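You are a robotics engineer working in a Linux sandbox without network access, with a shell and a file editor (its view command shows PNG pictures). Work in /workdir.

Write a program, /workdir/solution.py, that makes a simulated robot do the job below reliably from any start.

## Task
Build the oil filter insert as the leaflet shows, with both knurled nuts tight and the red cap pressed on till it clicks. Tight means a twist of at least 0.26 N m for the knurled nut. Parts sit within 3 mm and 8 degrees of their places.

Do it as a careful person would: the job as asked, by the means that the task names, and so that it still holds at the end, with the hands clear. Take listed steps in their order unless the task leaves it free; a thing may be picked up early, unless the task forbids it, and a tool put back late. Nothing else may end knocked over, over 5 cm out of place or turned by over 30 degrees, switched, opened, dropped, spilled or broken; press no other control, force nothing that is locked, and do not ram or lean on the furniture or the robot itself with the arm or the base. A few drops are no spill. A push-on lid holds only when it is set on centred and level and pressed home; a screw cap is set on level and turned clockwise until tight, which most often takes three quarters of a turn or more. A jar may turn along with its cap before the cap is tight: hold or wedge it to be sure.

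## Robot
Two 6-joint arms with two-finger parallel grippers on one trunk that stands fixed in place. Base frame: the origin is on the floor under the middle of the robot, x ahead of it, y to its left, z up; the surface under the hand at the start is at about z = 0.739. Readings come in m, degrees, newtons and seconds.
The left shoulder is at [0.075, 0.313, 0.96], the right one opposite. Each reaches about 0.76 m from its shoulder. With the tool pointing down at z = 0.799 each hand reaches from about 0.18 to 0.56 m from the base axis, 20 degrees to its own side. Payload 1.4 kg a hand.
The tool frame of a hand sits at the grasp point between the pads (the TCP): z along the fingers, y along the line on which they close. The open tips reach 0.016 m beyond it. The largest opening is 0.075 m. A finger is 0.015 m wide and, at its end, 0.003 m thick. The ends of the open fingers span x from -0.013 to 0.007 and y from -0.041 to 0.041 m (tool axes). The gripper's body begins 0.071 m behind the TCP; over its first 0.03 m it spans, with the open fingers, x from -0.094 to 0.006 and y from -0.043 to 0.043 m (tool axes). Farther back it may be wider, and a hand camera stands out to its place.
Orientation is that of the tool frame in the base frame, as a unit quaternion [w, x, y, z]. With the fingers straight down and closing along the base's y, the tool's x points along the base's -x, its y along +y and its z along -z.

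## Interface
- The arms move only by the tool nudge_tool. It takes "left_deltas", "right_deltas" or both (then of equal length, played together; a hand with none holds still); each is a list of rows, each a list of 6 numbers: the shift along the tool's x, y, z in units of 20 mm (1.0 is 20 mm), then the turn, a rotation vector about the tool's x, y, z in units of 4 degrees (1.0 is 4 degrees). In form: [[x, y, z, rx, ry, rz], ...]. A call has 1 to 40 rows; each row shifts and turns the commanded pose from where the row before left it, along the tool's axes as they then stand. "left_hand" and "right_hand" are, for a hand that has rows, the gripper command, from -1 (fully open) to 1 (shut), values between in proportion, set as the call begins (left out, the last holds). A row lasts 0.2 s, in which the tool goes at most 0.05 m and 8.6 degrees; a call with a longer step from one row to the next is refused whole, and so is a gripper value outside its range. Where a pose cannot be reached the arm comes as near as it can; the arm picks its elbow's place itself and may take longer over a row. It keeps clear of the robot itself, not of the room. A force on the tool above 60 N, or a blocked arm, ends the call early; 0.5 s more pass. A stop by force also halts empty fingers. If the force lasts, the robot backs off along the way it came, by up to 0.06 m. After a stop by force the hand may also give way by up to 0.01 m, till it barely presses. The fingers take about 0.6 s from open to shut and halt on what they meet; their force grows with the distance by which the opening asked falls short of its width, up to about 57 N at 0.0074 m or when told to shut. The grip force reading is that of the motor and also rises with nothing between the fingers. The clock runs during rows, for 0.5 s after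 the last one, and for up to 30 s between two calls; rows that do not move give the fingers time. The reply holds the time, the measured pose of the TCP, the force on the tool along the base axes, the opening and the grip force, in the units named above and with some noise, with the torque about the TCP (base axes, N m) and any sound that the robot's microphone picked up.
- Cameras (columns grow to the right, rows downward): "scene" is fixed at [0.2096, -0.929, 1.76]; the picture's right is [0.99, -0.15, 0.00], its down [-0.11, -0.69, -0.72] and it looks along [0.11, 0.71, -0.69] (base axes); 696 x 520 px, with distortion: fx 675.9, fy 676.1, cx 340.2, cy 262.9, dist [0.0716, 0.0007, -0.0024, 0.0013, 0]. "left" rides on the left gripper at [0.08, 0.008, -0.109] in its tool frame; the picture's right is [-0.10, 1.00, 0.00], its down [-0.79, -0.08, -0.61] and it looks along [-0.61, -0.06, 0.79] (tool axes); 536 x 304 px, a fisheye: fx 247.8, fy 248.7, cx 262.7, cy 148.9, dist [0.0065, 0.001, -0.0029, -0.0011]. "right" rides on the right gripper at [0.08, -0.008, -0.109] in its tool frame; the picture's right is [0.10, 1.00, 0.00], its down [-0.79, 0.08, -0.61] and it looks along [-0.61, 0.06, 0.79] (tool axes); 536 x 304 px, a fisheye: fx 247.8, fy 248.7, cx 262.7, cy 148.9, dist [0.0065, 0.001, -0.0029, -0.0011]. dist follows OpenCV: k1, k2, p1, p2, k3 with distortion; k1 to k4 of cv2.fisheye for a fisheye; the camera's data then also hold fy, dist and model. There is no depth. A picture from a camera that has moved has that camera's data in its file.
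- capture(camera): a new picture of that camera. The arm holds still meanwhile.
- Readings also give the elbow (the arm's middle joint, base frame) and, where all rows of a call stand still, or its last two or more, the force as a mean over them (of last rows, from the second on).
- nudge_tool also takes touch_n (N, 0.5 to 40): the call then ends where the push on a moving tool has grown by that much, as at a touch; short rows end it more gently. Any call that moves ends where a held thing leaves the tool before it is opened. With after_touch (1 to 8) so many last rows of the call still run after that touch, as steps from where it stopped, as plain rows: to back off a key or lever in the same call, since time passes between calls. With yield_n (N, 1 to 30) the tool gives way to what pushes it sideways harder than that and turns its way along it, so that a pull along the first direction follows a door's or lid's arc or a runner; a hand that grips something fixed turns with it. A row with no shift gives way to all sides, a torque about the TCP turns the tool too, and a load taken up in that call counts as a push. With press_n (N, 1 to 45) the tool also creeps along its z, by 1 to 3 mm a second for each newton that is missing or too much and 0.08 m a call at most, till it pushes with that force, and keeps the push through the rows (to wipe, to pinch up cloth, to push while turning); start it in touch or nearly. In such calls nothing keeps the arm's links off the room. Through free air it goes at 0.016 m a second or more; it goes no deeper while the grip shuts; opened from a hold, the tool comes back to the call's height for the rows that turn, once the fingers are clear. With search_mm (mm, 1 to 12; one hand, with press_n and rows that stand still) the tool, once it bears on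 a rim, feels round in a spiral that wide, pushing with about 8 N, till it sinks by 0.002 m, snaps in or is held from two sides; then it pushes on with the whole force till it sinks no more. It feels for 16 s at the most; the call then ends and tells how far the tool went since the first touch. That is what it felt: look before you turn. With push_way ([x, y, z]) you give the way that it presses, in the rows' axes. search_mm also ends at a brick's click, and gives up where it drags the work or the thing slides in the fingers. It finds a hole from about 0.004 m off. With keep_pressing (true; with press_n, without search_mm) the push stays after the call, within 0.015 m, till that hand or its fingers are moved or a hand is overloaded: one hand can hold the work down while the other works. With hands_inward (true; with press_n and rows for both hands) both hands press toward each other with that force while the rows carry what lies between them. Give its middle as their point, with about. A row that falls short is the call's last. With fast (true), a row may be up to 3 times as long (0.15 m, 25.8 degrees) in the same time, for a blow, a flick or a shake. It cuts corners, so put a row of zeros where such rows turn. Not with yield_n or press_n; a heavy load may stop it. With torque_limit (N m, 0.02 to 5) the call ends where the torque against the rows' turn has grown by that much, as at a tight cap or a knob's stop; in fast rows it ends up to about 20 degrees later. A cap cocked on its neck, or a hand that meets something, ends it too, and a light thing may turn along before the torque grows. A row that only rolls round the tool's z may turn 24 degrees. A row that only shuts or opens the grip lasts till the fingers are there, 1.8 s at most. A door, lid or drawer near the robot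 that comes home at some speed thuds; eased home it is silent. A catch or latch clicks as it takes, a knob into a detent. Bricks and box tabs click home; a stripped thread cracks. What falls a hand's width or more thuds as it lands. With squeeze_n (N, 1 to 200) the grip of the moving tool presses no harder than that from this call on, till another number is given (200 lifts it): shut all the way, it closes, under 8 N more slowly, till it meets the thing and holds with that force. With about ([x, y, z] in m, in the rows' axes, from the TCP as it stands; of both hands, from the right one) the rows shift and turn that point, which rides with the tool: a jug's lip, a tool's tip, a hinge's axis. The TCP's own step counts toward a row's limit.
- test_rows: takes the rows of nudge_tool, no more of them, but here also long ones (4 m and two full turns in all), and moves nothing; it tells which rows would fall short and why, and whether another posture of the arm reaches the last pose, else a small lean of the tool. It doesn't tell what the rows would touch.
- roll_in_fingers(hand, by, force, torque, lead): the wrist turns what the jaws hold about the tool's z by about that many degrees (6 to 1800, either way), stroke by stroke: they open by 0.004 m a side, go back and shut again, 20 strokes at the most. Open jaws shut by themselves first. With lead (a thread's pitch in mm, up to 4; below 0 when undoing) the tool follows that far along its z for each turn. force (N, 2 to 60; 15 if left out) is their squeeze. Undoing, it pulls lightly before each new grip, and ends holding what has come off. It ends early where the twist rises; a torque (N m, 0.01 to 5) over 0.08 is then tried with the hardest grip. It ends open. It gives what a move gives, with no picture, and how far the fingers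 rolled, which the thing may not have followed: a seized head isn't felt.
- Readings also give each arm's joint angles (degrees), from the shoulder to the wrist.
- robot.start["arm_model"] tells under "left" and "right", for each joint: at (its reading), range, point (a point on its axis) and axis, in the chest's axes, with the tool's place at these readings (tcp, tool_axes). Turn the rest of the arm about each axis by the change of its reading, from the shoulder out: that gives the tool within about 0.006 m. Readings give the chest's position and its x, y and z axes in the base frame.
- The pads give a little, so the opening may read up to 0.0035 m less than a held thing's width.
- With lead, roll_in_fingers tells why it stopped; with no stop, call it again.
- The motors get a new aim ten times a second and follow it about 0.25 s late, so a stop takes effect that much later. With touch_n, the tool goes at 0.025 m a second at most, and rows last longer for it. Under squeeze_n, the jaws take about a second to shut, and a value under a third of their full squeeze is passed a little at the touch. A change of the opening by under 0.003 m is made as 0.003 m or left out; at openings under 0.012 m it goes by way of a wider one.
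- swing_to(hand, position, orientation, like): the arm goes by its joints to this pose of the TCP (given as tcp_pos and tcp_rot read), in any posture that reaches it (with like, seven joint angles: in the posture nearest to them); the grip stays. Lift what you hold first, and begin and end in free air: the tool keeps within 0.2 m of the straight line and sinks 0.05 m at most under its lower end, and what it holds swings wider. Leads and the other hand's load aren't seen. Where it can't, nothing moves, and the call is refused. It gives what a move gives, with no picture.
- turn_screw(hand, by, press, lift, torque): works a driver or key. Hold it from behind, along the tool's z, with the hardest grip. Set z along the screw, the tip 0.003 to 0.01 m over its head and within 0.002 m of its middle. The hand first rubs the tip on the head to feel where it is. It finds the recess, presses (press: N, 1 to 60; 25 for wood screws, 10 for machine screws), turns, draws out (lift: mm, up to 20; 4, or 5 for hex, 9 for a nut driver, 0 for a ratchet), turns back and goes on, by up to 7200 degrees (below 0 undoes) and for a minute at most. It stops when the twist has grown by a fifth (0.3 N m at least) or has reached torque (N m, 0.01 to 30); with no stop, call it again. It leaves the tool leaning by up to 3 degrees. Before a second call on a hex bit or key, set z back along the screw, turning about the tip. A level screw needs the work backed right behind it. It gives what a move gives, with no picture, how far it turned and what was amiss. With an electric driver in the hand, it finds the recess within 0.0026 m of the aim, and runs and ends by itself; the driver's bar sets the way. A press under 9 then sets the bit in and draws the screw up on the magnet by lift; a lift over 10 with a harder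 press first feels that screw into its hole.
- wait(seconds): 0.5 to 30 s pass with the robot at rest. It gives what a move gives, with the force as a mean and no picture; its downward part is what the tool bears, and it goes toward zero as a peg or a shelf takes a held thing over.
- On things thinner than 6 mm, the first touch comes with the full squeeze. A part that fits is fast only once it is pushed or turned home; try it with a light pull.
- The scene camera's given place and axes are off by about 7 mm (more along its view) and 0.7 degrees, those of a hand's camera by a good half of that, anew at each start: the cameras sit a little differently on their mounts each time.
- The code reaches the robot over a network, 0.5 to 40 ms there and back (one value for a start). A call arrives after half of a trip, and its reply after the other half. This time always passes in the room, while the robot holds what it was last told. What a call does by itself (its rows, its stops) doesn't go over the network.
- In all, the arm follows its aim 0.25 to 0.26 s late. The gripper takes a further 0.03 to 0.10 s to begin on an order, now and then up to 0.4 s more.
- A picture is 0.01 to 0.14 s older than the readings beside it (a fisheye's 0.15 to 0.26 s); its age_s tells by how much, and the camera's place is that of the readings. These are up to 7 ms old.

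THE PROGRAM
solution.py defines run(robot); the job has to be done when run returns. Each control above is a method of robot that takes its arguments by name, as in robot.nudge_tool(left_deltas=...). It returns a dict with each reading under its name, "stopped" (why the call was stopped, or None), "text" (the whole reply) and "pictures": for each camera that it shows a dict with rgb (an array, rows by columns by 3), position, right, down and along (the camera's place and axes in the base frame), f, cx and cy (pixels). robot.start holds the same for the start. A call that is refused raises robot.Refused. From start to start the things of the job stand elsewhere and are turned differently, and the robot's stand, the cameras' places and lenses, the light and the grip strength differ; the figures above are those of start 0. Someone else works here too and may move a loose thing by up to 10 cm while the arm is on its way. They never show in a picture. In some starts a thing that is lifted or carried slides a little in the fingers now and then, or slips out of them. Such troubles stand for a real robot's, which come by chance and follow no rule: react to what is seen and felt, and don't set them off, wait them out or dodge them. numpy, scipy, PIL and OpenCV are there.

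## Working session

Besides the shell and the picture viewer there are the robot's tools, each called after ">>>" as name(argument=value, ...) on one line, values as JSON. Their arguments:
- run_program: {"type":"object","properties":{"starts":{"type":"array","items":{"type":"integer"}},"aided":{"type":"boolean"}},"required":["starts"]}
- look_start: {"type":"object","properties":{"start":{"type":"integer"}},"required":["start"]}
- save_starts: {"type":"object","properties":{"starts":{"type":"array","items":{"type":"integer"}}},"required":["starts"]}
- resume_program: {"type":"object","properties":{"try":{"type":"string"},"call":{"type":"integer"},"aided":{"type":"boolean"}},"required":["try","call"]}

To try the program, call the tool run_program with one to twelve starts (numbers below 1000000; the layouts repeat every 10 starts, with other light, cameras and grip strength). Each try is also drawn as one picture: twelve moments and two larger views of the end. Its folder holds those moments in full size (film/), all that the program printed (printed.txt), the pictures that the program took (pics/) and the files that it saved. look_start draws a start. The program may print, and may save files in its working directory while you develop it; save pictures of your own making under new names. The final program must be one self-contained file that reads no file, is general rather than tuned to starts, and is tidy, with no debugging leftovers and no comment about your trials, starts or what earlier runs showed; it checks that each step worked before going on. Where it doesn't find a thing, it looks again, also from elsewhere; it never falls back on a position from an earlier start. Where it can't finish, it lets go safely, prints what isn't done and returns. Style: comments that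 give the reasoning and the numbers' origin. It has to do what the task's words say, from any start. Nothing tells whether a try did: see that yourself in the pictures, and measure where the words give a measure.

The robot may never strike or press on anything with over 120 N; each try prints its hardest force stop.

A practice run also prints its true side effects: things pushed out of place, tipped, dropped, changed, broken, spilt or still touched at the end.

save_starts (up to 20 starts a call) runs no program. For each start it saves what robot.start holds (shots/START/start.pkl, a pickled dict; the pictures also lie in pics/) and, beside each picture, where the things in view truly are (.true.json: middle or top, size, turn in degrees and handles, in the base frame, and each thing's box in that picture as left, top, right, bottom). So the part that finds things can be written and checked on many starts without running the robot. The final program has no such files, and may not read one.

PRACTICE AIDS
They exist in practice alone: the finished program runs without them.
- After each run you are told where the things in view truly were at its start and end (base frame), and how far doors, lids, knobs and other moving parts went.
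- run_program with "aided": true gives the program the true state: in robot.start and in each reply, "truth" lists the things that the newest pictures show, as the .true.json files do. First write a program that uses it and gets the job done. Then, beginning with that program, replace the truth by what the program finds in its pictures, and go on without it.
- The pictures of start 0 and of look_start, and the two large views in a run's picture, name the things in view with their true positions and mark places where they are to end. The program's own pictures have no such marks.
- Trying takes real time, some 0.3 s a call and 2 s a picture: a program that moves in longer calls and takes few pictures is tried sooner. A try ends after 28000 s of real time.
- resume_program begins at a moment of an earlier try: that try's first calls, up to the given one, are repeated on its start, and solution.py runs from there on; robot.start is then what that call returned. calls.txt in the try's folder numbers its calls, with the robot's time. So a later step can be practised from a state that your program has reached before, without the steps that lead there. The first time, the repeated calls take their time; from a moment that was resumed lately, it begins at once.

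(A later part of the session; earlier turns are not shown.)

```bash
cd /workdir && cat src/j_job.py
```

```text
# ---------------------------------------------------------------- moving parts

class Handling(Bench):
    """Takes a part from where it is and sets it in a place."""

    def __init__(self, robot):
        super().__init__(robot)
        self.tried = []  # the tool's pose at each grasp so far; where a second is needed, another is better

    def plan(self, things, seat, gaps=(WIDE, NARROW)):
        """The first move of the best way to get one of the things into the seat: thing, arm, grasp
        index and place. Where no grasp suits both ends, it is set down and taken anew in between."""
        def rate(thing, gap=gaps[0]):
            tools = thing.T @ grasp_poses(thing.shape)
            stale = sum(0.5 * np.exp(-((tools - T) ** 2 @ [4, 4, 4, 3000]).sum(-1)) for T in self.tried)
            return [stale + rate_grasps(Space(arm, self.posts(arm, [thing])), thing, gap) for arm in self.arms]

        def best_move(taking):
            moves = [(np.inf,)]
            for place, (onward, leaving) in goals.items():
                for arm, *costs in zip(self.arms, taking, leaving):
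                    cost, index = best_grasp(seat.shape, *costs)
                    moves.append((cost + onward, arm, index, place))
            return min(moves, key=lambda move: move[0])

        starts, goals, stops = {thing: rate(thing) for thing in things}, {seat: (0, rate(seat, gaps[1]))}, None
        for _ in range(4):
            thing = min(starts, key=lambda thing: best_move(starts[thing])[0])
            cost, *move = best_move(starts[thing])
            if cost < np.inf:
                return thing, *move
            stops = stops or {stop: rate(stop) for stop in self.stopovers(thing)}
            goals = {stop: (best_move(costs)[0], costs) for stop, costs in stops.items()}
        if PINCH in gaps:
            raise Trouble(f"no hand can bring a {seat.shape.name} to its place")
        return self.plan(things, seat, (PINCH, PINCH))

    def roomy_spots(self):
        """The spot with the most room in each third of the bench's near half."""
        spots = grid(np.arange(-0.18, 0.02, 0.01), np.arange(-0.39, 0.39, 0.01), [0.0]).reshape(-1, 3, 26, 3)
        posts = np.vstack([t.shape.posts(t.T) for t in self.standing()])
        return [third[post_gaps(third, np.array([60 * MM]), posts).min(1).argmax(), 0]
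                for third in spots.swapaxes(0, 1).reshape(3, -1, 1, 3)]

    def stopovers(self, thing):
        """Free places for a thing: empty slots, and every steady way of resting on the roomy spots."""
        shape = thing.shape
        # So near the bench the hand tips by 85 degrees at most; from 102 a part falls onto its side by itself.
        rests = shape.rests + [shape.resting(102 * DEG)] * bool(thing.T[2, 2] < -0.9)
        places = [Thing(shape, upright(spot, yaw) @ rest) for spot in self.roomy_spots() for rest in rests
                  for yaw in np.arange(0, 360, 45 if abs(rest[2, 2]) < 0.9 or shape.period else 360) * DEG]
        return ([slot for slot in self.slots if slot.shape is shape and slot not in self.things]
                + [place for place in places if place.middle[2] < 30 * MM and self.elbow_room(place) > 12 * MM])

    def confirm(self, arm, thing, reach):
        """Where a new picture shows the thing, which has to be within reach of where it was noted."""
        fit = self.locate(thing, [arm.look()], level_shifts(reach), NEAR)
        note('seen', offset(fit.T, thing.T), int(fit.support * 100))
        if fit.support < SEEN * (1 if thing.T[2, 2] > 0.9 else 0.7):  # lying steel mirrors the bench and shows less
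            raise Trouble(f"the {thing.shape.name} is not where it should be")
        return fit.T

    def grasp(self, arm, thing, index):
        """Shuts the fingers on a thing where it is."""
        shape = thing.shape
        grasp, width = grasp_poses(shape)[index], shape.width_at(shape.holds[index[0]])
        self.tried.append(thing.T @ grasp)
        self.stand_aside(self.other(arm))
        room = self.space(arm, [thing]).gaps(arm.model.joints(thing.T @ grasp[None])[0], width)[0, :-3].min()
        self.go_near(arm, thing.T @ grasp, width + 2 * np.clip(room, PINCH, WIDE))
        thing.T = self.confirm(arm, thing, 8 * MM)
        arm.approach(thing.T @ grasp, (14, 5))
        note('at', offset(arm.tool, thing.T @ grasp))
        if norm(offset(arm.tool, thing.T @ grasp)[:3]) > 4.5 * MM:
            raise Trouble(f"something keeps the hand from the {shape.name}")
        arm.rest(6, opening=0)
        if abs(arm.width + 1.2 * MM - width) > 3 * MM:  # the pads give by about 1.2 mm
            raise Trouble(f"the fingers missed the {shape.name}")
        arm.held, arm.grip = thing, inv(arm.tool) @ thing.T
        arm.grip[1, 3] -= point(arm.grip, grasp[2, 3] * EZ)[1]  # the fingers centre what they hold

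    def go_near(self, arm, T, opening):
        self.go(arm, arm.model.joints(way_out(self.space(arm), T, opening))[0], opening)

    def lift(self, arm, place, step, spare=FREE):
        """Raises the held thing straight up till a picture shows that it is free of the place."""
        level = place.place[2] + place.depth + spare
        if arm.load <= 0:
            arm.bear(WEIGHTS[arm.held.shape])
        for _ in range(4):
            arm.glide(shifted(arm.target, max(level + 3 * MM - arm.carried[2, 3], 0) * EZ), step)
            self.check_grip(arm)
            if arm.carried[2, 3] > level - 3 * MM:
                return
        raise Trouble(f"the {arm.held.shape.name} does not come free")

    def check_grip(self, arm):
        """Sees how the held thing sits in the fingers. It may have slid, and swung between the pads."""
        view = arm.look()
        based = self.sight_base(arm, view)
        shape, columns = arm.held.shape, self.columns([arm.held])
        pivot = pose(inv(arm.grip)[:3, 3])
        outline = lambda view, T: shape.outline(view, T @ inv(pivot), columns)
        prior = belief([MM, 0.7 * MM, MM], np.array([0.7, 1.2, 0.7]) * DEG, arm.tool[:3, :3])
        expected = arm.carried @ pivot
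        fit = Fit([view], outline, expected, prior)
        for swings in ([0], np.arange(-15, 16, 1.5)):
            slide, swing = grid(np.arange(-min(shape.height / 2, 65 * MM), 12 * MM, 0.7 * MM), swings).T
            poses = pose(expected[:3, 3] + np.outer(slide, expected[:3, 2]),
                         arm.tool[:3, :3] @ turn(1, swing * DEG) @ arm.grip[:3, :3])
            other = Fit([view], outline, best_pose([view], outline, expected, poses)[0], prior)
            fit = other if other.support > fit.support + 0.05 else fit
        before = arm.grip
        note('grip', offset(inv(arm.tool) @ fit.T @ inv(pivot), before), int(fit.support * 100), 'B' * based)
        if fit.support < 0.85 * SEEN:  # the dark fingers and their shadow swallow some of its edges
            raise Trouble(f"the {shape.name} does not sit right in the fingers")
        arm.grip = inv(arm.tool) @ fit.T @ inv(pivot)

    def put(self, arm, place):
        """Sets the held thing in its place. Where it does not enter, it is tried on a spiral out to 4 mm."""
        for k in range(10):
            goal = self.line_up(arm, place, turn(2, 2.4 * k)[:, 0] * np.sqrt(k) * 1.3 * MM)
            try:
                seated = self.lower(arm, goal, place)
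                if seated and (arm.load or place.shape not in ON_SHAFT):
                    self.settle(arm, goal)
            except Trouble:
                if arm.held:
                    self.lift(arm, place, BRISK, 30 * MM)  # what is under it may have been jolted up
                raise
            if seated:
                self.things.remove(arm.held)
                self.things.append(place)
                place.T, arm.held = pose(place.place, goal[:3, :3]), place
                return
            self.lift(arm, place, BRISK)
        raise Trouble(f"the {place.shape.name} does not go in")

    def line_up(self, arm, place, shift):
        """Brings the held thing over its place, and anew if pictures from there call for another pose."""
        for _ in range(3):
            goal, noted = self.bring(arm, shifted(place.T, shift), place.depth), place.T
            planned = goal @ inv(arm.grip)
            self.check_grip(arm)
            if place.shape is GEAR and place in self.seats:
                self.sight_square(arm.look())
            goal = moved(goal, offset(place.T, noted))
            change = offset(goal @ inv(arm.grip), planned)
            if norm(change[:3]) < 3 * MM and norm(change[3:]) < 2.5 * DEG:
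                break
        return goal

    def bring(self, arm, T, depth):
        """Carries the held thing to above T, or a like pose that suits the hand better; returns that."""
        shape = arm.held.shape
        goals = T @ pose(R=turn(2, np.arange(0, 2 * np.pi - 1e-6, shape.period or 5 * DEG)))
        tools = goals @ inv(arm.grip)
        space = Space(arm, self.posts(arm), loaded=False)
        cost = rate_poses(space, tools, depth + FREE, arm.width + 2 * NARROW, 3 * MM)
        if cost.min() == np.inf:
            raise Trouble(f"the {shape.name} is held so that it cannot be set in")
        # It arrives as high as the arm reaches, in case it has slid on the way.
        q, room = arm.model.joints(shifted(tools[cost.argmin()], np.outer(depth + FREE + np.arange(0, 25, 4) * MM, EZ)))
        self.go(arm, q[room >= min(room[0], 2 * DEG)][-1])
        return goals[cost.argmin()]

    def lower(self, arm, goal, place):
        """Lets the held thing down to goal, and tells if it got there. A short first stride shows
        whether it enters, but the plate, which jostles the shaft all the way, goes down in one."""
        above = lambda height: shifted(goal, height * EZ) @ inv(arm.grip)
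        level = lambda: arm.carried[2, 3] - goal[2, 3]
        arm.approach(above(place.mouth + 4 * MM), ((place.depth - place.mouth) / MM + 6, 4, 2), EZ)
        note('hover', offset(arm.carried, goal))
        weight, aimed = arm.load, 0 if place.shape is PLATE else place.mouth - 9 * MM
        while True:
            expected = max(min(level() - 6 * MM, place.mouth - 4 * MM), 3 * MM)
            if aimed > 4 * MM:
                arm.glide(above(aimed))
            else:
                arm.land(above(0))
                arm.load = weight * (level() > 3 * MM)
            if level() > expected:
                # A light push helps it over a chamfer or past friction, but not past a flat rim.
                note('caught', offset(arm.carried, goal))
                arm.glide(above(level() - 2 * MM), BRISK)
                arm.bear(weight - 3, 2)
                arm.load = weight
            if not 3 * MM < level() <= expected:
                break
            aimed = level() - 2 * BRISK
        if 4 * MM < level() < place.mouth - 4 * MM:
            self.check_grip(arm)  # it may have slid down ahead of the fingers
        note('end', offset(arm.carried, goal))
        return level() < 6 * MM  # no seat has a ledge that low

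    def settle(self, arm, goal):
        """Takes all strain off the held thing and sets it straight: a tall one that is let go a
        degree off plumb rocks and may jump out."""
        if arm.load:
            arm.bear(0, 2)
        aim = pose(arm.carried[:3, 3] - MM * EZ, goal[:3, :3])
        arm.glide(aim @ inv(arm.grip), BRISK)
        for _ in range(5):
            askew = np.cross(arm.carried[:3, 2], goal[:3, 2])
            say(' askew %.2f' % (norm(askew) / DEG), end='')
            if norm(askew) * arm.held.shape.height < 0.6 * MM:
                break
            aim = moved(aim, np.r_[0, 0, 0, 0.7 * askew])
            arm.glide(aim @ inv(arm.grip))

    def let_go(self, arm):
        """Lets the held thing go, and sees that it stays in its place, or how it comes to lie on the bench."""
        thing, arm.held = arm.held, None
        self.withdraw(arm)
        if thing.depth:
            self.confirm(arm, thing, 2 * MM)
        elif not self.examine(thing):
            raise Trouble(f"the {thing.shape.name} has rolled off")

    def withdraw(self, arm):
        """Opens the fingers, if they are shut, and takes the hand a little way off."""
        if arm.load:
            arm.bear(0, 3)
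        if arm.opening == 0:
            arm.rest(4, opening=min(arm.width + 2 * NARROW + 2 * MM, OPEN))
        arm.glide(way_out(self.space(arm), arm.tool, arm.opening))

    def set_aside(self, arm):
        """Lets the held thing down on a roomy spot just as it hangs. It has to be looked for anew."""
        stand = arm.model.stand[:3, 3]
        spot = min(self.roomy_spots(), key=lambda spot: abs(spot[1] - stand[1]))
        T = pose(spot, attitude(np.arctan2(spot[1] - stand[1], spot[0] - stand[0]), 20 * DEG))
        centres, radii = arm.balls(arm.model.joints(T)[0], arm.width)
        T = shifted(T, -(centres[:, 2] - radii).min() * EZ)
        self.go(arm, arm.model.joints(shifted(T, 30 * MM * EZ))[0])
        arm.glide(T, 4 * MM)
        self.things.remove(arm.held)
        arm.held = None
        self.withdraw(arm)

    def free_hands(self):
        """Puts back what a hand holds, and takes both hands off the work."""
        for arm in self.arms:
            if arm.held:
                with contextlib.suppress(Trouble):
                    if arm.held not in self.seats:
                        self.put(arm, arm.held)
                    self.let_go(arm)
            if arm.held:
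                self.set_aside(arm)
            elif self.space(arm).clearance(arm.q, arm.width) < 8 * MM:
                self.withdraw(arm)
```

```bash
cd /workdir && cat src/f_arm.py; diff tmp/src_087/f_arm.py src/f_arm.py; diff tmp/src_087/k_job.py src/k_job.py
```

```text
# ---------------------------------------------------------------- one arm

class Arm:
    """Moves one arm in the world. Postures q are joint readings, with the right arm's signs."""
    ROW_SHIFT, ROW_TURN = 28 * MM, 6 * DEG  # well inside a row's limits of 50 mm and 8.6 degrees
    # Friction lets a motor trail its aim by up to SLACK, and its gears let the link trail the
    # motor by up to LASH. Both were measured by moving the joints to and fro.
    SLACK = np.array([0.12, 0.3, 0.2, 0.17, 0.17, 0.15]) * DEG
    LASH = np.array([0.115, 0, 0, 0, 0.07, 0.04]) * DEG
    STIFFNESS = np.array([80, 80, 80, 10, 10, 10])  # N m per radian, from torque against deflection
    REST = 3  # still rows at the end of a move; with fewer the arm is still swinging when read

    def __init__(self, robot, name, world, sounds):
        self.robot, self.name, self.side = robot, name, 1 if name == "left" else -1
        self.foot = np.array(robot.start["chest position"]) + [0.06, 0.3 * self.side, 0]
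        self.lash, self.opening = np.zeros(6), OPEN
        self.load = 0.0  # the upward force on the held thing, or with the fingertips, that the aim allows for
        self.sounds = sounds  # both arms add to this list what the microphone picks up
        self.read(robot.start)
        self.forget_aim()
        self.first_picture = robot.start["pictures"][name]
        mount = inv(self.read_pose) @ given_pose(self.first_picture)
        self.model = ArmModel(pose(self.foot - world), mount)
        self.held, self.grip = None, None  # the thing in the fingers, and its pose in the tool's frame

    def read(self, reply):
        """Takes in a reply. Joint angles and tool pose are both rounded, so they are merged."""
        self.reply = reply
        self.width = reply[self.name + "_width"]
        self.sounds += reply["heard"].split(", ") if reply.get("heard") else []
        w, *xyz = reply[self.name + "_tcp_rot"]
        self.read_pose = pose(reply[self.name + "_tcp_pos"], Rotation.from_quat([*xyz, w]).as_matrix())
        q = np.delete(reply[self.name + "_joint angles"], 2) * DEG
        if self.side > 0:
            q = q * [-1, 1, 1, 1, -1, -1] + [0, 0, 0, 0, np.pi, 0]
        T, points, axes = chain(q)
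        J = motion_per_joint(points, axes, T[:3, 3])
        rounding = np.diag(np.r_[[0.1 * MM] * 3, [0.04 * DEG] * 3] ** 2) / (0.035 * DEG) ** 2
        self.motors = q + J.T @ np.linalg.solve(J @ J.T + rounding, offset(self.read_pose, shifted(T, self.foot)))

    @property
    def q(self):
        return self.motors - self.lash

    @property
    def lead(self):
        return self.slack + self.lash

    @property
    def tool(self):
        return self.model.tool(self.q)

    @property
    def carried(self):
        return self.tool @ self.grip

    def send(self, postures, opening=None, **options):
        """One row for each posture. Tells whether a torque limit ended the move."""
        if opening is not None:
            self.opening = opening
            options[self.name + "_hand"] = float(np.clip(1 - 2 * opening / OPEN, -1, 1))
        for first in range(0, len(postures), 40):
            part = np.vstack([self.aim, postures[first:first + 40]])
            T = chain(part)[0]
            steps = inv(T[:-1]) @ T[1:]
            rows = np.c_[steps[:, :3, 3] / (20 * MM), rot_log(steps[:, :3, :3]) / (4 * DEG)]
            options[self.name + "_deltas"] = rows.round(5).tolist()
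            before = self.motors
            try:
                self.read(self.robot.nudge_tool(**options))
            except self.robot.Refused as refusal:
                raise Trouble(f"the {self.name} arm refused a move: {refusal}") from refusal
            self.take_up(part, before)
            stopped = self.reply["stopped"]
            if stopped:
                self.forget_aim()
            self.check_hold()
            if stopped and "torque_limit" not in options:
                raise Trouble(f"the {self.name} arm was {stopped}")
            if stopped:
                return True
        return False

    def check_hold(self):
        if self.held and self.width < 6 * MM:
            name, self.held, self.load = self.held.shape.name, None, 0.0
            raise Trouble(f"the {name} slipped out of the fingers")

    def take_up(self, aims, before):
        """Keeps track of slack and lash along a path of aims, which moved the motors from before."""
        path = []
        for aim in aims[1:]:
            self.aim, self.slack = aim, np.clip(self.slack + aim - self.aim, -self.SLACK, self.SLACK)
            path.append(aim - self.slack)
        for step in np.diff([before, *(path - path[-1] + self.motors)], axis=0):
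            self.lash = np.clip(self.lash + step, -self.LASH, self.LASH)

    def forget_aim(self):
        """After a stop, the robot aims at where the arm is."""
        self.aim, (self.slack, self.droop) = self.motors, np.zeros((2, 6))
        self.load = max(self.load, 0.0)

    def strain(self, q):
        """How far the soft joints give way to the load at the posture q."""
        T, points, axes = self.model.links(q)
        at = point(T @ self.grip, self.held.shape.height / 2 * EZ) if self.held else point(T, FINGERTIP)
        return motion_per_joint(points, axes, at)[2] * self.load / self.STIFFNESS

    @property
    def meant(self):
        """The posture that the aim stands for; droop is by how much the arm misses it."""
        return self.aim - self.lead - self.strain(self.q)

    @property
    def target(self):
        """Where the tool would be if nothing but the load acted on it."""
        return self.model.tool(self.meant - self.droop)

    def bear(self, load, step=1.0):
        """Takes up a load by step newtons a row, without moving. A load below 0 presses down."""
        rows, unloaded = int(abs(load - self.load) / step) + 2, self.aim - self.strain(self.q)
        self.load = load
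        ramp = list(np.linspace(self.aim, unloaded + self.strain(self.q), rows))
        return self.send(ramp[1:] + ramp[-1:] * self.REST)

    def push(self, force):
        """Presses down with that force for a moment. Kept up, more than 30 N count as a blocked arm."""
        unloaded, self.load = self.aim - self.strain(self.q), -force
        peak, self.load = unloaded + self.strain(self.q), 0.0
        self.send(self.rows_to(self.aim, peak) + [peak] + self.rows_to(peak, unloaded))

    def rest(self, rows=1, **options):
        return self.send([self.aim] * rows, **options)

    def rows_to(self, a, b):
        """Postures from a to b that start and end gently."""
        T = chain(np.linspace(a, b, 9))[0]
        steps = inv(T[:-1]) @ T[1:]
        count = 8 * max(norm(steps[:, :3, 3], axis=1).max() / self.ROW_SHIFT,
                        norm(rot_log(steps[:, :3, :3]), axis=1).max() / self.ROW_TURN)
        speed = np.r_[0.3, 0.7, np.ones(int(count)), 0.7, 0.3]
        return list(a + np.outer(np.cumsum(speed) / speed.sum(), b - a))

    def follow(self, corners, **options):
        """Goes through free air by way of these postures."""
        corners = [self.aim, *(q + self.strain(q) for q in corners)]
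        rows = [q for a, b in zip(corners, corners[1:]) for q in self.rows_to(a, b)]
        self.send(rows + rows[-1:] * self.REST, **options)
        if abs(self.q - self.meant).max() > 4 * DEG:
            self.forget_aim()
            raise Trouble(f"the {self.name} arm fell short")
        # The robot's own aim is not told, and rounding lets this copy of it drift.
        self.aim = self.aim + (0.1 if self.held else 0.4) * (self.q - self.meant)
        self.droop = self.meant - self.q

    def line(self, T, start, step):
        """Poses along the straight line from the pose start to T."""
        d = offset(T, start)
        count = int(max(norm(d[:3]) / step, norm(d[3:]) / self.ROW_TURN) + 0.999) or 1
        return [moved(start, d * k / count) for k in range(1, count + 1)]

    def aims_for(self, poses):
        """The aims that take the tool through the poses. They lead it by the dead band."""
        q, room = self.model.joints(np.array([self.target, *poses]))
        if room[1:].min() < min(room[0], 0) - 1 * DEG:
            raise Trouble(f"the {self.name} arm does not reach there")
        rows, lead, most = [], self.lead, self.SLACK + self.LASH
        for posture, step in zip(q[1:], np.diff(q, axis=0)):
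            lead = np.clip(lead + 8 * step, -most, most)
            rows.append(self.meant + posture - q[0] + lead + self.strain(posture))
        return rows

    def trace(self, poses, **options):
        """Takes the tool through the poses, one a row."""
        rows = self.aims_for(poses)
        return self.send(rows + rows[-1:] * self.REST, **options)

    def land(self, T):
        """Goes to T in three rows and hands the held thing's weight over to what is under it there.
        Otherwise the soft wrist would spring up when it lets go."""
        rows = self.aims_for([moved(self.target, offset(T, self.target) * k / 3) for k in (1, 2, 3, 3)])
        rows.append(rows[-1] - self.strain(self.model.joints(T)[0]))
        self.load = 0.0
        self.send(rows)

    def glide(self, T, step=8 * MM, **options):
        """Goes along a straight line to T, by at most step a row."""
        return self.trace(self.line(T, self.target, step), **options)

    def approach(self, T, legs, back=None):
        """Glides to T through free air. Every call ends half a millimetre off at random, so the
        droop is averaged over stops at these distances (mm) before T; going back would add slack."""
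        back = unit(self.target[:3, 3] - T[:3, 3]) if back is None else back
        for count, left in enumerate((*legs, 0)):
            self.glide(shifted(T, back * left * MM))
            self.droop = self.droop + (self.meant - self.q - self.droop) / (1.4 + 0.5 * count)

    def view(self, picture):
        return View(picture, self.model.camera(self.q), hand_blockers(self.width, self.model.mount))

    def look(self):
        """A new picture. It is a quarter of a second old, so the arm first stands that long."""
        self.read(self.robot.wait(seconds=0.5))
        self.check_hold()
        return self.view(self.robot.capture(camera=self.name)["pictures"][self.name])

    def balls(self, q, width, loaded=True):
        """The hand, the arm's links and the held thing as balls in the world, for each posture."""
        T, points, axes = self.model.links(q)
        own = hand_balls(width)
        if self.held and loaded:
            load = self.held.shape.balls
            own = np.vstack([own, np.c_[apply(self.grip, load[:, :3]), load[:, 3]]])
        motor = points[..., 4:5, :] - 30 * MM * axes[..., 4:5, :]  # the fifth joint's stands out along its axis
        centres = np.concatenate([apply(T, own[:, :3]), LINK_BALLS @ points[..., 1:5, :], motor], -2)
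        return centres, np.r_[own[:, 3], [LINK_RADIUS] * (len(LINK_BALLS) + 1)]


# Balls on the links, as blends of shoulder, elbow, wrist and the hand's hub.
LINK_RADIUS = 45 * MM
LINK_BALLS = np.vstack([np.linspace([0.4, 0.6, 0, 0], [0, 1, 0, 0], 2),
                        np.linspace([0, 0.8, 0.2, 0], [0, 0, 1, 0], 5), [0, 0, 0.5, 0.5]])
14c14
<     def __init__(self, robot, name, world):
---
>     def __init__(self, robot, name, world, sounds):
19c19
<         self.heard = ""
---
>         self.sounds = sounds  # both arms add to this list what the microphone picks up
31c31
<         self.heard += reply.get("heard") or ""
---
>         self.sounds += reply["heard"].split(", ") if reply.get("heard") else []
129,132c129,131
<         load, unloaded = self.load, self.aim - self.strain(self.q)
<         self.load = -force
<         peak, self.load = unloaded + self.strain(self.q), load
<         self.send(self.rows_to(self.aim, peak) + [peak] + self.rows_to(peak, self.aim) + [self.aim] * self.REST)
---
>         unloaded, self.load = self.aim - self.strain(self.q), -force
>         peak, self.load = unloaded + self.strain(self.q), 0.0
>         self.send(self.rows_to(self.aim, peak) + [peak] + self.rows_to(peak, unloaded))
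13c13,23
<         self.fast = []  # nuts that are tight, and the cap once it has clicked
---
>         self.tight = []  # the seats of the nuts that have been tightened
> 
>     @property
>     def clicked(self):
>         """The cap snaps as it goes on, and pops if it comes off again."""
>         return [sound for sound in self.sounds if sound in ("snap", "pop")][-1:] == ["snap"]
> 
>     def is_fast(self, seat):
>         if seat.shape is CAP:
>             return self.clicked and seat.place[2] < CAP_LEVEL + 4 * MM
>         return seat.shape is not NUT or seat in self.tight
16,17c26
<         return [seat for seat in self.seats
<                 if seat not in self.things or seat.shape in (NUT, CAP) and seat not in self.fast]
---
>         return [seat for seat in self.seats if seat not in self.things or not self.is_fast(seat)]
50,51c59,60
<         # A hand that leans far gives way at the wrist and cannot press; it takes the cap anew.
<         if seat.shape is CAP and arm.held is seat and lean_of(arm.tool) > 138 * DEG:
---
>         # A hand that leans by over 50 degrees gives way at the wrist and cannot press; it takes the cap anew.
>         if seat.shape is CAP and arm.held is seat and lean_of(arm.tool) > 127 * DEG:
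63c72
<         self.fast = [other for other in self.fast if other is not seat]
---
>         self.tight = [other for other in self.tight if other is not seat]
66,67c75,76
<         for listener in self.arms:
<             listener.heard = ""
---
>         if seat.shape is CAP:
>             self.sounds.clear()  # an earlier click no longer counts
121c130
<         self.fast.append(seat)
---
>         self.tight.append(seat)
139,140c148
<         cap, give = arm.held, 2 * MM  # of pads and links, under the 6 N that keep the cap down in between
<         arm.bear(-6, 2)
---
>         cap = arm.held
143,146c151,153
<             self.raise_top(arm.carried[2, 3] + give - cap.place[2])
<             note(str(force), offset(arm.carried, pose(CAP_LEVEL * EZ)), arm.heard)
<             arm.glide(shifted(cap.T, -give * EZ) @ inv(arm.grip))
<             if any("snap" in listener.heard for listener in self.arms) and cap.place[2] < CAP_LEVEL + 4 * MM and force > PRESS:
---
>             self.raise_top(arm.carried[2, 3] - cap.place[2])
>             note(str(force), offset(arm.carried, pose(CAP_LEVEL * EZ)), *self.sounds)
>             if self.is_fast(cap) and force > PRESS:
148d154
<                 self.fast.append(cap)
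149a156
>             arm.glide(shifted(cap.T, -MM * EZ) @ inv(arm.grip))
```

```bash
cd /workdir && cat src/h_bench.py
```

```text
# ---------------------------------------------------------------- the bench as the robot knows it

WORK_AREA = ((-0.25, -0.47), (0.29, 0.495))  # the part of the bench that belongs to this job
SEEN = 0.5  # a thing that is there shows 0.65 to 0.9 of its outline, and chance edges up to 0.4
TINTED = 0.45  # about halfway from grey to the hue of a part that has one
NEAR = [1.2 * MM, 1.2 * MM, 0.5 * MM]  # how far a thing may seem to be off when it is seen anew from near by


def level_shifts(most):
    side = np.arange(-most, most + 1e-6, 0.5 * MM)
    return grid(side, side, [0.0])


def clearest(views, outline_of, thing):
    """The four views that show the most of a thing from the nearest."""
    return sorted(views, key=lambda view: -len(outline_of(view, thing.T)) / norm(view.eye - thing.middle) ** 2)[:4]


class Bench:
    """Both arms, what they have found on the bench, and the ways of looking at it."""
    FIRST_GUESS = np.array([0.53, 0.03, 0.737])  # the middle of the bench's work area, in the robot's frame
    # Until the bench has been looked over, the hands stay short of its back and above all of it:
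    # the tallest part in its rack is 0.167 high.
    UNSEEN = np.vstack([post((0, 0), 2.0, 0.2), post((0.6, 0), 0, 0.5, (0.5, 2))])

    def __init__(self, robot):
        self.rng, self.sounds = np.random.default_rng(0), []
        self.arms = [Arm(robot, name, self.FIRST_GUESS, self.sounds) for name in ("left", "right")]
        self.fixed = [Thing(BASE, np.eye(4)), Thing(BASE_FOOT, np.eye(4))]
        self.fixed += [Thing(ROD, upright([*place, DISC_TOP])) for place in ROD_PLACES]
        # A seat on the base or a slot in a rack is filled when it is among the things.
        self.seats = [Thing(shape, upright([*place, foot * MM]), depth * MM, mouth * MM)
                      for shape, places, foot, depth, mouth in STEPS for place in places]
        self.things, self.slots, self.views = list(self.fixed), [], []
        self.fences = self.UNSEEN

    def other(self, arm):
        return self.arms[arm is self.arms[0]]

    def posts(self, arm, without=()):
        stand = arm.model.stand
        # The robot's own platform is 0.24 x 0.84 m and ends 0.067 m under the shoulders.
        platform = post(point(stand, [-0.02, -0.3 * arm.side, 0]), 20 * MM, stand[2, 3] - 0.05,
                        (0.12, 0.42), yaw_of(stand))
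        shoulder = post(stand[:3, 3], SHOULDER + LINK_RADIUS, stand[2, 3] + LINK_RADIUS)
        # The shaft stands loose in its bush and leaps if it is brushed, so it is given a wider berth.
        berth = np.array([0, 0, 0, 0, 0, 3, 3]) * MM
        things = [t.shape.posts(t.T) + berth * (t.shape is SHAFT) for t in self.standing(without)]
        return np.vstack([platform, shoulder, self.fences, *things])

    def standing(self, without=()):
        return [t for t in self.things if t not in without and all(t is not arm.held for arm in self.arms)]

    def space(self, arm, without=()):
        return Space(arm, self.posts(arm, without), self.other(arm))

    def go(self, arm, goal, opening=None):
        """Takes the arm to a posture. The fingers change to opening at whichever end has room."""
        space = self.space(arm)
        early = opening if opening and space.clearance(arm.q, opening) > 10 * MM else None
        corners = space.route(goal, early or arm.width, self.rng)
        if corners is None:
            raise Trouble(f"the {arm.name} arm finds no clear way")
        arm.follow(corners, opening=early)
        if opening != early:
            arm.rest(3, opening=opening)

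    def outlooks(self, arm, low, high, count=4000):
        """Postures with the tool between the corners low and high, turned in many ways."""
        place = self.rng.uniform(low, high, (count, 3))
        away = place - arm.model.stand[:3, 3]
        swing, lean, roll = self.rng.uniform([-60, 0, -50], [60, 65, 50], (count, 3)).T * DEG
        R = attitude(np.arctan2(away[:, 1], away[:, 0]) + swing, lean) @ turn(2, roll)
        q, room = arm.model.joints(pose(place, R))
        return q[room > 4 * DEG]

    def roomy(self, arm, q):
        return q[self.space(arm).clearance(q, OPEN) > 20 * MM]

    def in_sight(self, arm, q, points, border=12):
        """Which points the hand's camera would have in its picture at each posture, and from how far."""
        lens = View(arm.first_picture, np.eye(4), hand_blockers(arm.width, arm.model.mount))
        seen = apply(inv(arm.model.camera(q)), points)
        sight = lens.framed(lens.pixels(seen), border)
        sight[sight] = lens.sees(seen[sight])
        return sight, norm(seen, axis=-1)

    def columns(self, without=()):
        """All that can hide something from a camera."""
        held = [Thing(arm.held.shape, arm.carried) for arm in self.arms if arm.held and arm.held not in without]
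        return np.vstack([t.shape.columns(shifted(t.T, -2 * MM * EZ), MM) for t in self.standing(without) + held])

    def sight_base(self, arm, view):
        """Improves the arm's model, and with it the view's pose, where the view shows the base."""
        prior, columns = arm.model.base_belief(arm.q), self.columns()
        doubt = np.sqrt(np.diag(np.linalg.inv(prior)))[:3].max()
        start = coarse_base(view, min(3 * doubt + 6 * MM, 0.18)) if doubt > 2 * MM else np.eye(4)
        fit = Fit([view], lambda v, T: BASE.outline(v, T, carry_columns(T, columns)), np.eye(4), prior, start,
                  (7, 5, 3, 2, 1.5, 1.5) if doubt > 2 * MM else (3, 2, 1.5, 1.5))
        if fit.count < 60 or fit.support < 0.6:
            return False
        arm.model.add_base(arm.q, view.T, fit)
        view.T = arm.model.camera(arm.q)
        return True

    def sight_fingers(self, arm, views):
        """The fingers in the hand's own pictures tell how its camera sits."""
        own = [View(view.picture, arm.model.mount) for view in views]
        outline = lambda view, T: carried(T, finger_outline(arm.width))
        side = np.arange(-12, 13) * MM
        start, _ = best_pose(own[:3], outline, np.eye(4), pose(grid(side, side, side[::2])))
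        fit = Fit(own, outline, np.eye(4), belief(6 * MM, 0.6 * DEG), start)
        if fit.support < 0.5:
            raise Trouble(f"the {arm.name} camera does not show the fingers")
        arm.model.add_fingers(arm.model.mount, fit)

    def calibrate(self, arm, wanted=9):
        """Looks at the base from the postures that tell the most about the arm."""
        views = []
        for _ in range(3 * wanted):
            # Until the base has been seen, its place is in doubt by a hand's width.
            rim = ring(80 * MM, 8, DISC_TOP) * (1 if views else [1.6, 2, 1])
            q = self.outlooks(arm, [-0.3, -0.35, 0.23], [0.06, 0.35, 0.36], 20000)
            eye = arm.model.camera(q)[:, :3, 3] - DISC_TOP * EZ
            q = q[(norm(eye, axis=1) < 0.43) & (eye[:, 2] > 0.58 * norm(eye, axis=1))]
            q = self.roomy(arm, q[np.argsort(-self.in_sight(arm, q, rim)[0].sum(1))[:80]])
            q = q[:50 if views else 1]
            gain = [arm.model.news(posture) - stride(posture, arm.q) for posture in q]
            self.go(arm, q[np.argmax(gain)])
            view = arm.look()
            if self.sight_base(arm, view):
                views.append((arm.q, view))
            if len(views) == wanted:
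                break
        else:
            raise Trouble(f"the {arm.name} camera does not find the base")
        self.sight_fingers(arm, [view for _, view in views])
        for q, view in views:
            view.T = arm.model.camera(q)
            self.views.append(view)

    def survey(self, arm, spots, times=2, most=8):
        """Takes pictures until each of the spots has been seen that many times from near by."""
        seen = np.zeros(len(spots))
        for view in self.views:
            seen += view.sees(spots, self.columns()) & (norm(spots - view.eye, axis=1) < 0.45)
        low, high = spots[:, 1].min() - 0.1, spots[:, 1].max() + 0.1
        q = self.roomy(arm, self.outlooks(arm, [-0.32, low, 0.23], [0.08, high, 0.34]))
        sight, far = self.in_sight(arm, q, spots)
        sight &= (far < 0.45) & (arm.model.camera(q)[:, 2:3, 3] - spots[:, 2] > 0.55 * far)
        eyes = arm.model.camera(q)[:, :3, 3]
        for _ in range(most):
            gain = sight @ np.maximum(times - seen, 0) ** 2
            if gain.max() < 0.02 * len(spots):
                break
            best = np.argmax(gain * (1 - 0.3 * stride(q, arm.q)))
            self.go(arm, q[best])
            view = arm.look()
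            self.sight_base(arm, view)
            self.views.append(view)
            seen += sight[best] & view.sees(spots, self.columns())
            sight[norm(eyes - eyes[best], axis=1) < 60 * MM] = False

    def locate(self, thing, views, shifts, spread):
        """Fits a thing that is where it was noted, or at one of the shifts, give or take spread."""
        shape, columns = thing.shape, self.columns([thing])
        outline = lambda view, T: shape.outline(view, T, columns)
        views = clearest(views, outline, thing)
        starts = best_pose(views, outline, thing.T, shifted(thing.T, shifts))[0], thing.T
        prior = belief(spread, [2e-3, 2e-3, 5 * DEG if shape.period or abs(thing.T[2, 2]) < 0.9 else 1e-4])
        there, here = (Fit(views, outline, start, prior, windows=(3, 2, 1.5, 1.5)) for start in starts)
        return here if here.support > there.support + 0.03 else there

    def lacking(self, shape):
        return KIT[shape] - sum(thing.shape is shape for thing in self.things)

    def find(self, shape, zone=WORK_AREA):
        """Adds to the things those lacking of this shape that stand upright in the zone."""
        columns = self.columns()
        face = shape.edges[abs(shape.edges[:, 2] - shape.face) < MM]
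        yaws = np.arange(0, shape.period + 1e-6, 2 * MM / norm(face[:, :2], axis=1).max())
        on_bench = belief([3 * MM, 3 * MM, 0.3 * MM], [1e-4, 1e-4, 3 * DEG if shape.period else 1e-4])
        chart, fits = Chart(self.views, *zone, shape.face, columns), []
        spots, hue = shape.paint or (face[:, :3], np.zeros(3))
        score = lambda T: chart.edges_met(carried(T, face)) + chart.painted(apply(T, spots), hue)
        for T in chart.peaks(score, yaws, KIT[shape] + 5, max(shape.radius / 2, 8 * MM)):
            near = [view for view in self.views if norm(view.eye - T[:3, 3]) < 0.5]
            fit = Fit(near, lambda v, T: shape.outline(v, T, columns), T, on_bench, windows=(3, 2, 1.5))
            if fit.support > SEEN and shape.tint(near, fit.T, columns) > TINTED:
                fits.append(fit)
        for fit in sorted(fits, key=lambda fit: -fit.support):
            if self.lacking(shape) > 0 and self.elbow_room(Thing(shape, fit.T)) > -6 * MM:
                note('found ' + shape.name[:4], np.r_[fit.T[:3, 3], 0, 0, 0], int(fit.support * 100))
                self.things.append(Thing(shape, fit.T))

    def guesses(self, shape, views, low, high, earlier=()):
        """Where the edges that no known thing accounts for suggest a part of this shape: pairs of
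        a support and a thing, the likeliest first."""
        for view in views:
            edges = np.vstack([t.shape.outline(view, t.T, self.columns([t])) for t in self.standing()])
            dashes = view.pixels(edges[:, None, :3] + edges[:, None, 3:6] * [[-2.5 * MM], [2.5 * MM]])
            view.novel = cv2.polylines(np.ones(view.size[::-1], np.uint8), np.int32(dashes.round()), False, 0, 2)
        posts = np.vstack([t.shape.posts(t.T) for t in self.standing()])
        search = Search(views, low, high, posts, self.fences, self.columns())
        weighed = [self.weigh(Thing(shape, T), views, propped) for rest in shape.rests for propped in (0, 1)
                   for T in search.poses(shape, rest, propped, self.rng)]
        weighed += [self.weigh(guess, views, 1) for guess in earlier]
        return [guess[1:] for guess in sorted(weighed, key=lambda guess: -guess[0])]

    def weigh(self, guess, views, propped):
        """Fits a guess to the views. Returns how far it stands out from chance, its support and the thing."""
        shape, columns = guess.shape, self.columns()

        def outline(view, T):
            edges = shape.outline(view, T, columns)
            return edges[sample(view.novel, view.pixels(edges[:, :3])) > 0]

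        views, T = clearest(views, outline, guess), guess.T
        prior = belief(2 * MM, [(2 + 6 * propped) * DEG] * 2 + [2 * DEG if shape.period else 1e-4], T[:3, :3])
        # The rim, by which it was guessed, tells little about a slide along the axis or a spin round it.
        slides, spins = np.outer(np.arange(-8, 8.1, 0.5) * MM, EZ), turn(2, np.arange(0, shape.period + 1e-6, DEG))
        changes = np.vstack([pose(slides), pose(R=spins)])
        for windows in ((6, 3), (3, 2)):
            T = Fit(views, outline, best_pose(views, outline, T, T @ changes)[0], prior, windows=windows).T
        # Each view is a pixel or so off in its own way.
        fits = [Fit([view], outline, T, 16 * prior, windows=(2, 1.5)) for view in views]
        count = sum(fit.count for fit in fits) + 5
        support = sum(fit.support * fit.count for fit in fits) / count * (shape.tint(views, T, columns) > TINTED)
        # Chance edges support a third of an outline, and more where a prop leaves the pose freer.
        return (support - 0.33 - 0.1 * propped) * np.sqrt(count), support, Thing(shape, T)

    def seek(self, shape):
        """Examines the three spots where a fallen part most likely is; tells if it was found."""
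        # On the base a part can come to rest in the most ways, so that gets a search of its own.
        tried, on_base = [], [guess for _, guess in self.guesses(shape, self.views, (-0.1, -0.1), (0.1, 0.1))[:3]]
        for _, guess in self.guesses(shape, self.views, *WORK_AREA, on_base):
            if len(tried) < 3 and all(norm(guess.middle - middle) > 30 * MM for middle in tried):
                if self.examine(guess):
                    return True
                tried.append(guess.middle)
        return False

    def examine(self, guess):
        """Looks closely for a part about where it is guessed to be, and adds it to the things if it is there."""
        self.things = self.standing([guess]) + [guess]
        views, reach = self.close_views(guess), guess.shape.height / 4 + 15 * MM
        self.things.remove(guess)
        support, thing = self.guesses(guess.shape, views, *guess.middle[:2] + [[-reach], [reach]], [guess])[0]
        note('sought ' + thing.shape.name[:4], np.r_[thing.middle, 0, 0, 0], round(lean_of(thing.T) / DEG), int(support * 100), '')
        if support > SEEN:
            self.things.append(Thing(thing.shape, thing.T, self.depth_of(thing)))
        return support > SEEN

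    def depth_of(self, thing):
        """How far a thing has to rise to be clear of those among which it has fallen."""
        rises = np.arange(0, 0.16, 0.01)
        return rises[np.argmax([self.elbow_room(Thing(thing.shape, shifted(thing.T, (rise + FREE) * EZ))) > 5 * MM
                                for rise in rises])]

    def close_views(self, thing, count=3):
        """Pictures of a thing from near by and from several sides."""
        arm, columns = self.arms[int(thing.middle[1] < 0)], self.columns([thing])
        self.stand_aside(self.other(arm))
        marks = apply(thing.T, np.outer([0, 0.5, 1], thing.shape.height * EZ))
        low = [*thing.middle[:2] - [0.22, 0.15], marks[:, 2].max() + 0.07]
        q = self.outlooks(arm, low, np.add(low, [0.3, 0.3, 0.12]), 20000)
        sight, far = self.in_sight(arm, q, marks, 30)
        eyes, views = arm.model.camera(q)[:, :3, 3], []
        free = [~pierces(0 * eyes + mark, eyes - mark, columns).any(1) for mark in marks]
        merit = (sight & np.transpose(free)).sum(1) - 10 * far.mean(1)
        best = np.argsort(-merit)[:600]
        q, eyes, merit = q[best], eyes[best], merit[best] - 10 * (self.space(arm).clearance(q[best], OPEN) < 20 * MM)
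        for _ in range(count):
            self.go(arm, q[merit.argmax()])
            views.append(arm.look())
            self.sight_base(arm, views[-1])
            merit = merit - 1.5 * np.exp(-(norm(eyes - views[-1].eye, axis=1) / 0.1) ** 2)
        return views

    def elbow_room(self, thing):
        """The least gap between a thing and all others."""
        posts = np.vstack([self.fences] + [t.shape.posts(t.T) for t in self.standing([thing])])
        balls = thing.shape.balls
        return post_gaps(apply(thing.T[None], balls[:, :3]), balls[:, 3], posts).min()

    def check_seats(self, step):
        """Notes which seats are filled, up to those of the step's shape. What is under a part that
        is there cannot have left; a part that sits too high counts as a loose one."""
        noted, there = self.things, []
        self.things = self.fixed + [seat for seat in self.seats if seat in noted or seat.shape is step]
        for seat in self.things[:len(self.fixed) - 1:-1]:
            if any(norm((other.place - seat.place)[:2]) < other.shape.radius for other in there):
                there.append(seat)
                continue
            fit = self.locate(seat, self.views, np.outer(np.arange(-10 * MM, seat.depth + 3 * MM, MM), EZ), MM)
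            note('seat ' + seat.shape.name[:4], offset(fit.T, seat.T), int(fit.support * 100))
            # The edges of its neighbours can pass for a part, so one that was not put there has to show more.
            shows, high = fit.support > SEEN + 0.1 * (seat not in noted), fit.T[2, 3] - seat.place[2]
            if shows and seat.shape is CAP:
                self.raise_top(high)
            if shows and fit.T[2, 3] - seat.place[2] < 4 * MM:
                there.append(seat)
                continue
            self.things.remove(seat)
            if shows:
                self.things.append(Thing(seat.shape, fit.T, seat.depth - high))

    def raise_top(self, rise):
        """The seats of gear and cap ride on the shaft, which may leap and stick in the plate."""
        for seat in self.seats[-2:]:
            seat.T = shifted(seat.T, rise * EZ)

    def sight_square(self, view):
        """Sees how the loose shaft is turned, and whether it sticks 9 mm high, for the gear's seat."""
        plate, gear = (next(seat for seat in self.seats if seat.shape is shape) for shape in (PLATE, GEAR))
        hub = point(self.locate(plate, [view], level_shifts(3 * MM), NEAR).T, PLATE.height * EZ)
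        held = self.columns(self.standing())

        def outline(view, T):
            edges, pin = carried(T, SQUARE), np.r_[point(T, 15 * MM * EZ), EZ, 9.5 * MM, 2.5 * MM]
            facing = ((view.eye - edges[:, :3]) * edges[:, 6:9]).sum(1) > 0
            return edges[facing & view.sees(edges[:, :3], np.vstack([held, pin]))]

        prior = belief([0.4 * MM, 0.4 * MM, 0.2 * MM], [1e-4, 1e-4, 3 * DEG])
        starts = [upright(hub + rise * MM * EZ, yaw_of(gear.T) + yaw * DEG)
                  for rise, yaw in grid([0.5, 9.5], np.arange(-42, 43, 6))]
        fit = max((Fit([view], outline, T, prior, windows=(2, 1.5)) for T in starts), key=lambda fit: fit.support)
        note('square', offset(fit.T, gear.T), round(offset(fit.T, gear.T)[5] / DEG), int(fit.support * 100))
        self.raise_top(fit.T[2, 3] - gear.place[2])
        gear.T = fit.T

    def check_slots(self):
        self.slots = [Thing(shape, rack.T @ pose(np.array(place) * MM), depth * MM)
                      for rack in self.things for shape, place, depth in STOWAGE.get(rack.shape, ())]
        likely = [slot for slot in self.slots if self.lacking(slot.shape) > 0]
        self.things += likely
        for slot in likely:
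            fit = self.locate(slot, self.views, level_shifts(2 * MM), MM)
            note('slot ' + slot.shape.name[:4], offset(fit.T, slot.T), int(fit.support * 100))
            if fit.support < SEEN:
                self.things.remove(slot)

    def find_leaflet(self):
        """The white leaflet is about 0.42 x 0.3 m and leans back; a flight of steps covers it."""
        foot, columns = line_edge(-0.21 * EY, 0.21 * EY, -EX), self.columns()
        chart = Chart(self.views, (0.04, -0.45), (0.3, 0.45), 0, columns)
        T = chart.peaks(lambda T: chart.edges_met(carried(T, foot)), np.arange(-25, 25, 0.4) * DEG, 1, 0.05)[0]
        shift, lean = grid(np.arange(150, 280) * MM, np.arange(15, 45, 0.5) * DEG).T
        sides = []
        for out in (EY, -EY):
            edge = line_edge(0 * EZ, 0.12 * EZ, out, -1)
            outline = lambda view, T: carried(T, edge)[view.sees(apply(T, edge[:, :3]), columns)]
            sides.append(best_pose(self.views, outline, T @ pose(0.21 * out, turn(1, 30 * DEG)),
                                   T @ pose(np.outer(shift, out), turn(1, lean)))[0])
        sheet, half = np.mean(sides, 0), norm(offset(*sides)[:3]) / 2
        note('leaflet', offset(T, T), *lean_of(np.array(sides)) / DEG, half * 2e3)
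        steps = [post(point(sheet, z * EZ) + 0.2 * T[:3, 0], 0, (z + 0.035) * sheet[2, 2], (0.2, half), yaw_of(T))
                 for z in np.arange(10) * 0.035]
        # Left and right of the work area lie the things of other jobs, the taller ones toward the back.
        (_, right), (_, left) = WORK_AREA
        self.fences = np.vstack(steps + [post((x, y), 0, top, (0.25, 0.3))
                                         for y in (right - 0.28, left + 0.31) for x, top in ((0, 0.04), (0.31, 0.15))])

    def take_stock(self, step):
        """Notes anew all that the views show: on the base, in the racks and loose on the bench."""
        self.check_seats(step)
        if step is None:
            self.find_leaflet()
        self.find(RACK)
        self.find(HOLDER)
        self.check_slots()
        for shape in (PLATE, GEAR, BUSH, NUT, CAP):
            if self.lacking(shape) > 0:
                self.find(shape)

    def look_around(self, step=None):
        """Looks over the whole work area, and again from elsewhere while something is lacking."""
        for times in (2, 4):
            for arm in self.arms:
                self.stand_aside(self.other(arm))
                self.survey(arm, grid(np.arange(-0.24, 0.17, 0.04), np.arange(0, 0.5, 0.04) * arm.side, [0.015]), times)
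            known = np.array([thing.place for thing in self.things])
            self.take_stock(step)
            # From afar, a small part that has tumbled onto another face can pass for upright.
            for thing in self.standing(self.seats) if step else ():
                if len(thing.shape.rests) > 2 and norm(known - thing.place, axis=1).min() > 4 * MM:
                    self.examine(thing)
            for shape in WEIGHTS:
                while self.lacking(shape) > 0 and self.seek(shape):
                    print(f"Found a stray {shape.name}.")
            if max(map(self.lacking, KIT)) <= 0:
                break
        self.views = []

    def stand_aside(self, arm):
        place = arm.model.stand[:3, 3] * [1, 1, 0] + [0.27, 0.17 * arm.side, 0.3]
        goal = arm.model.joints(pose(place, attitude(30 * DEG * arm.side, 25 * DEG)))[0]
        if abs(goal - arm.q).max() > 3 * DEG:
            self.go(arm, goal)

    def get_ready(self):
        for arm in self.arms:
            place = arm.tool[:3, 3]
            arm.glide(pose([*place[:2], max(place[2], 0.26)], attitude(0, 12 * DEG)), 20 * MM, opening=OPEN)
        for arm in self.arms:
            self.stand_aside(arm)
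        for arm in self.arms:
            self.calibrate(arm)
            if arm is self.arms[0]:
                other = self.other(arm)
                other.model.given_stand = pose(point(arm.model.stand, other.foot - arm.foot))
                other.model.solve()
            self.stand_aside(arm)
```

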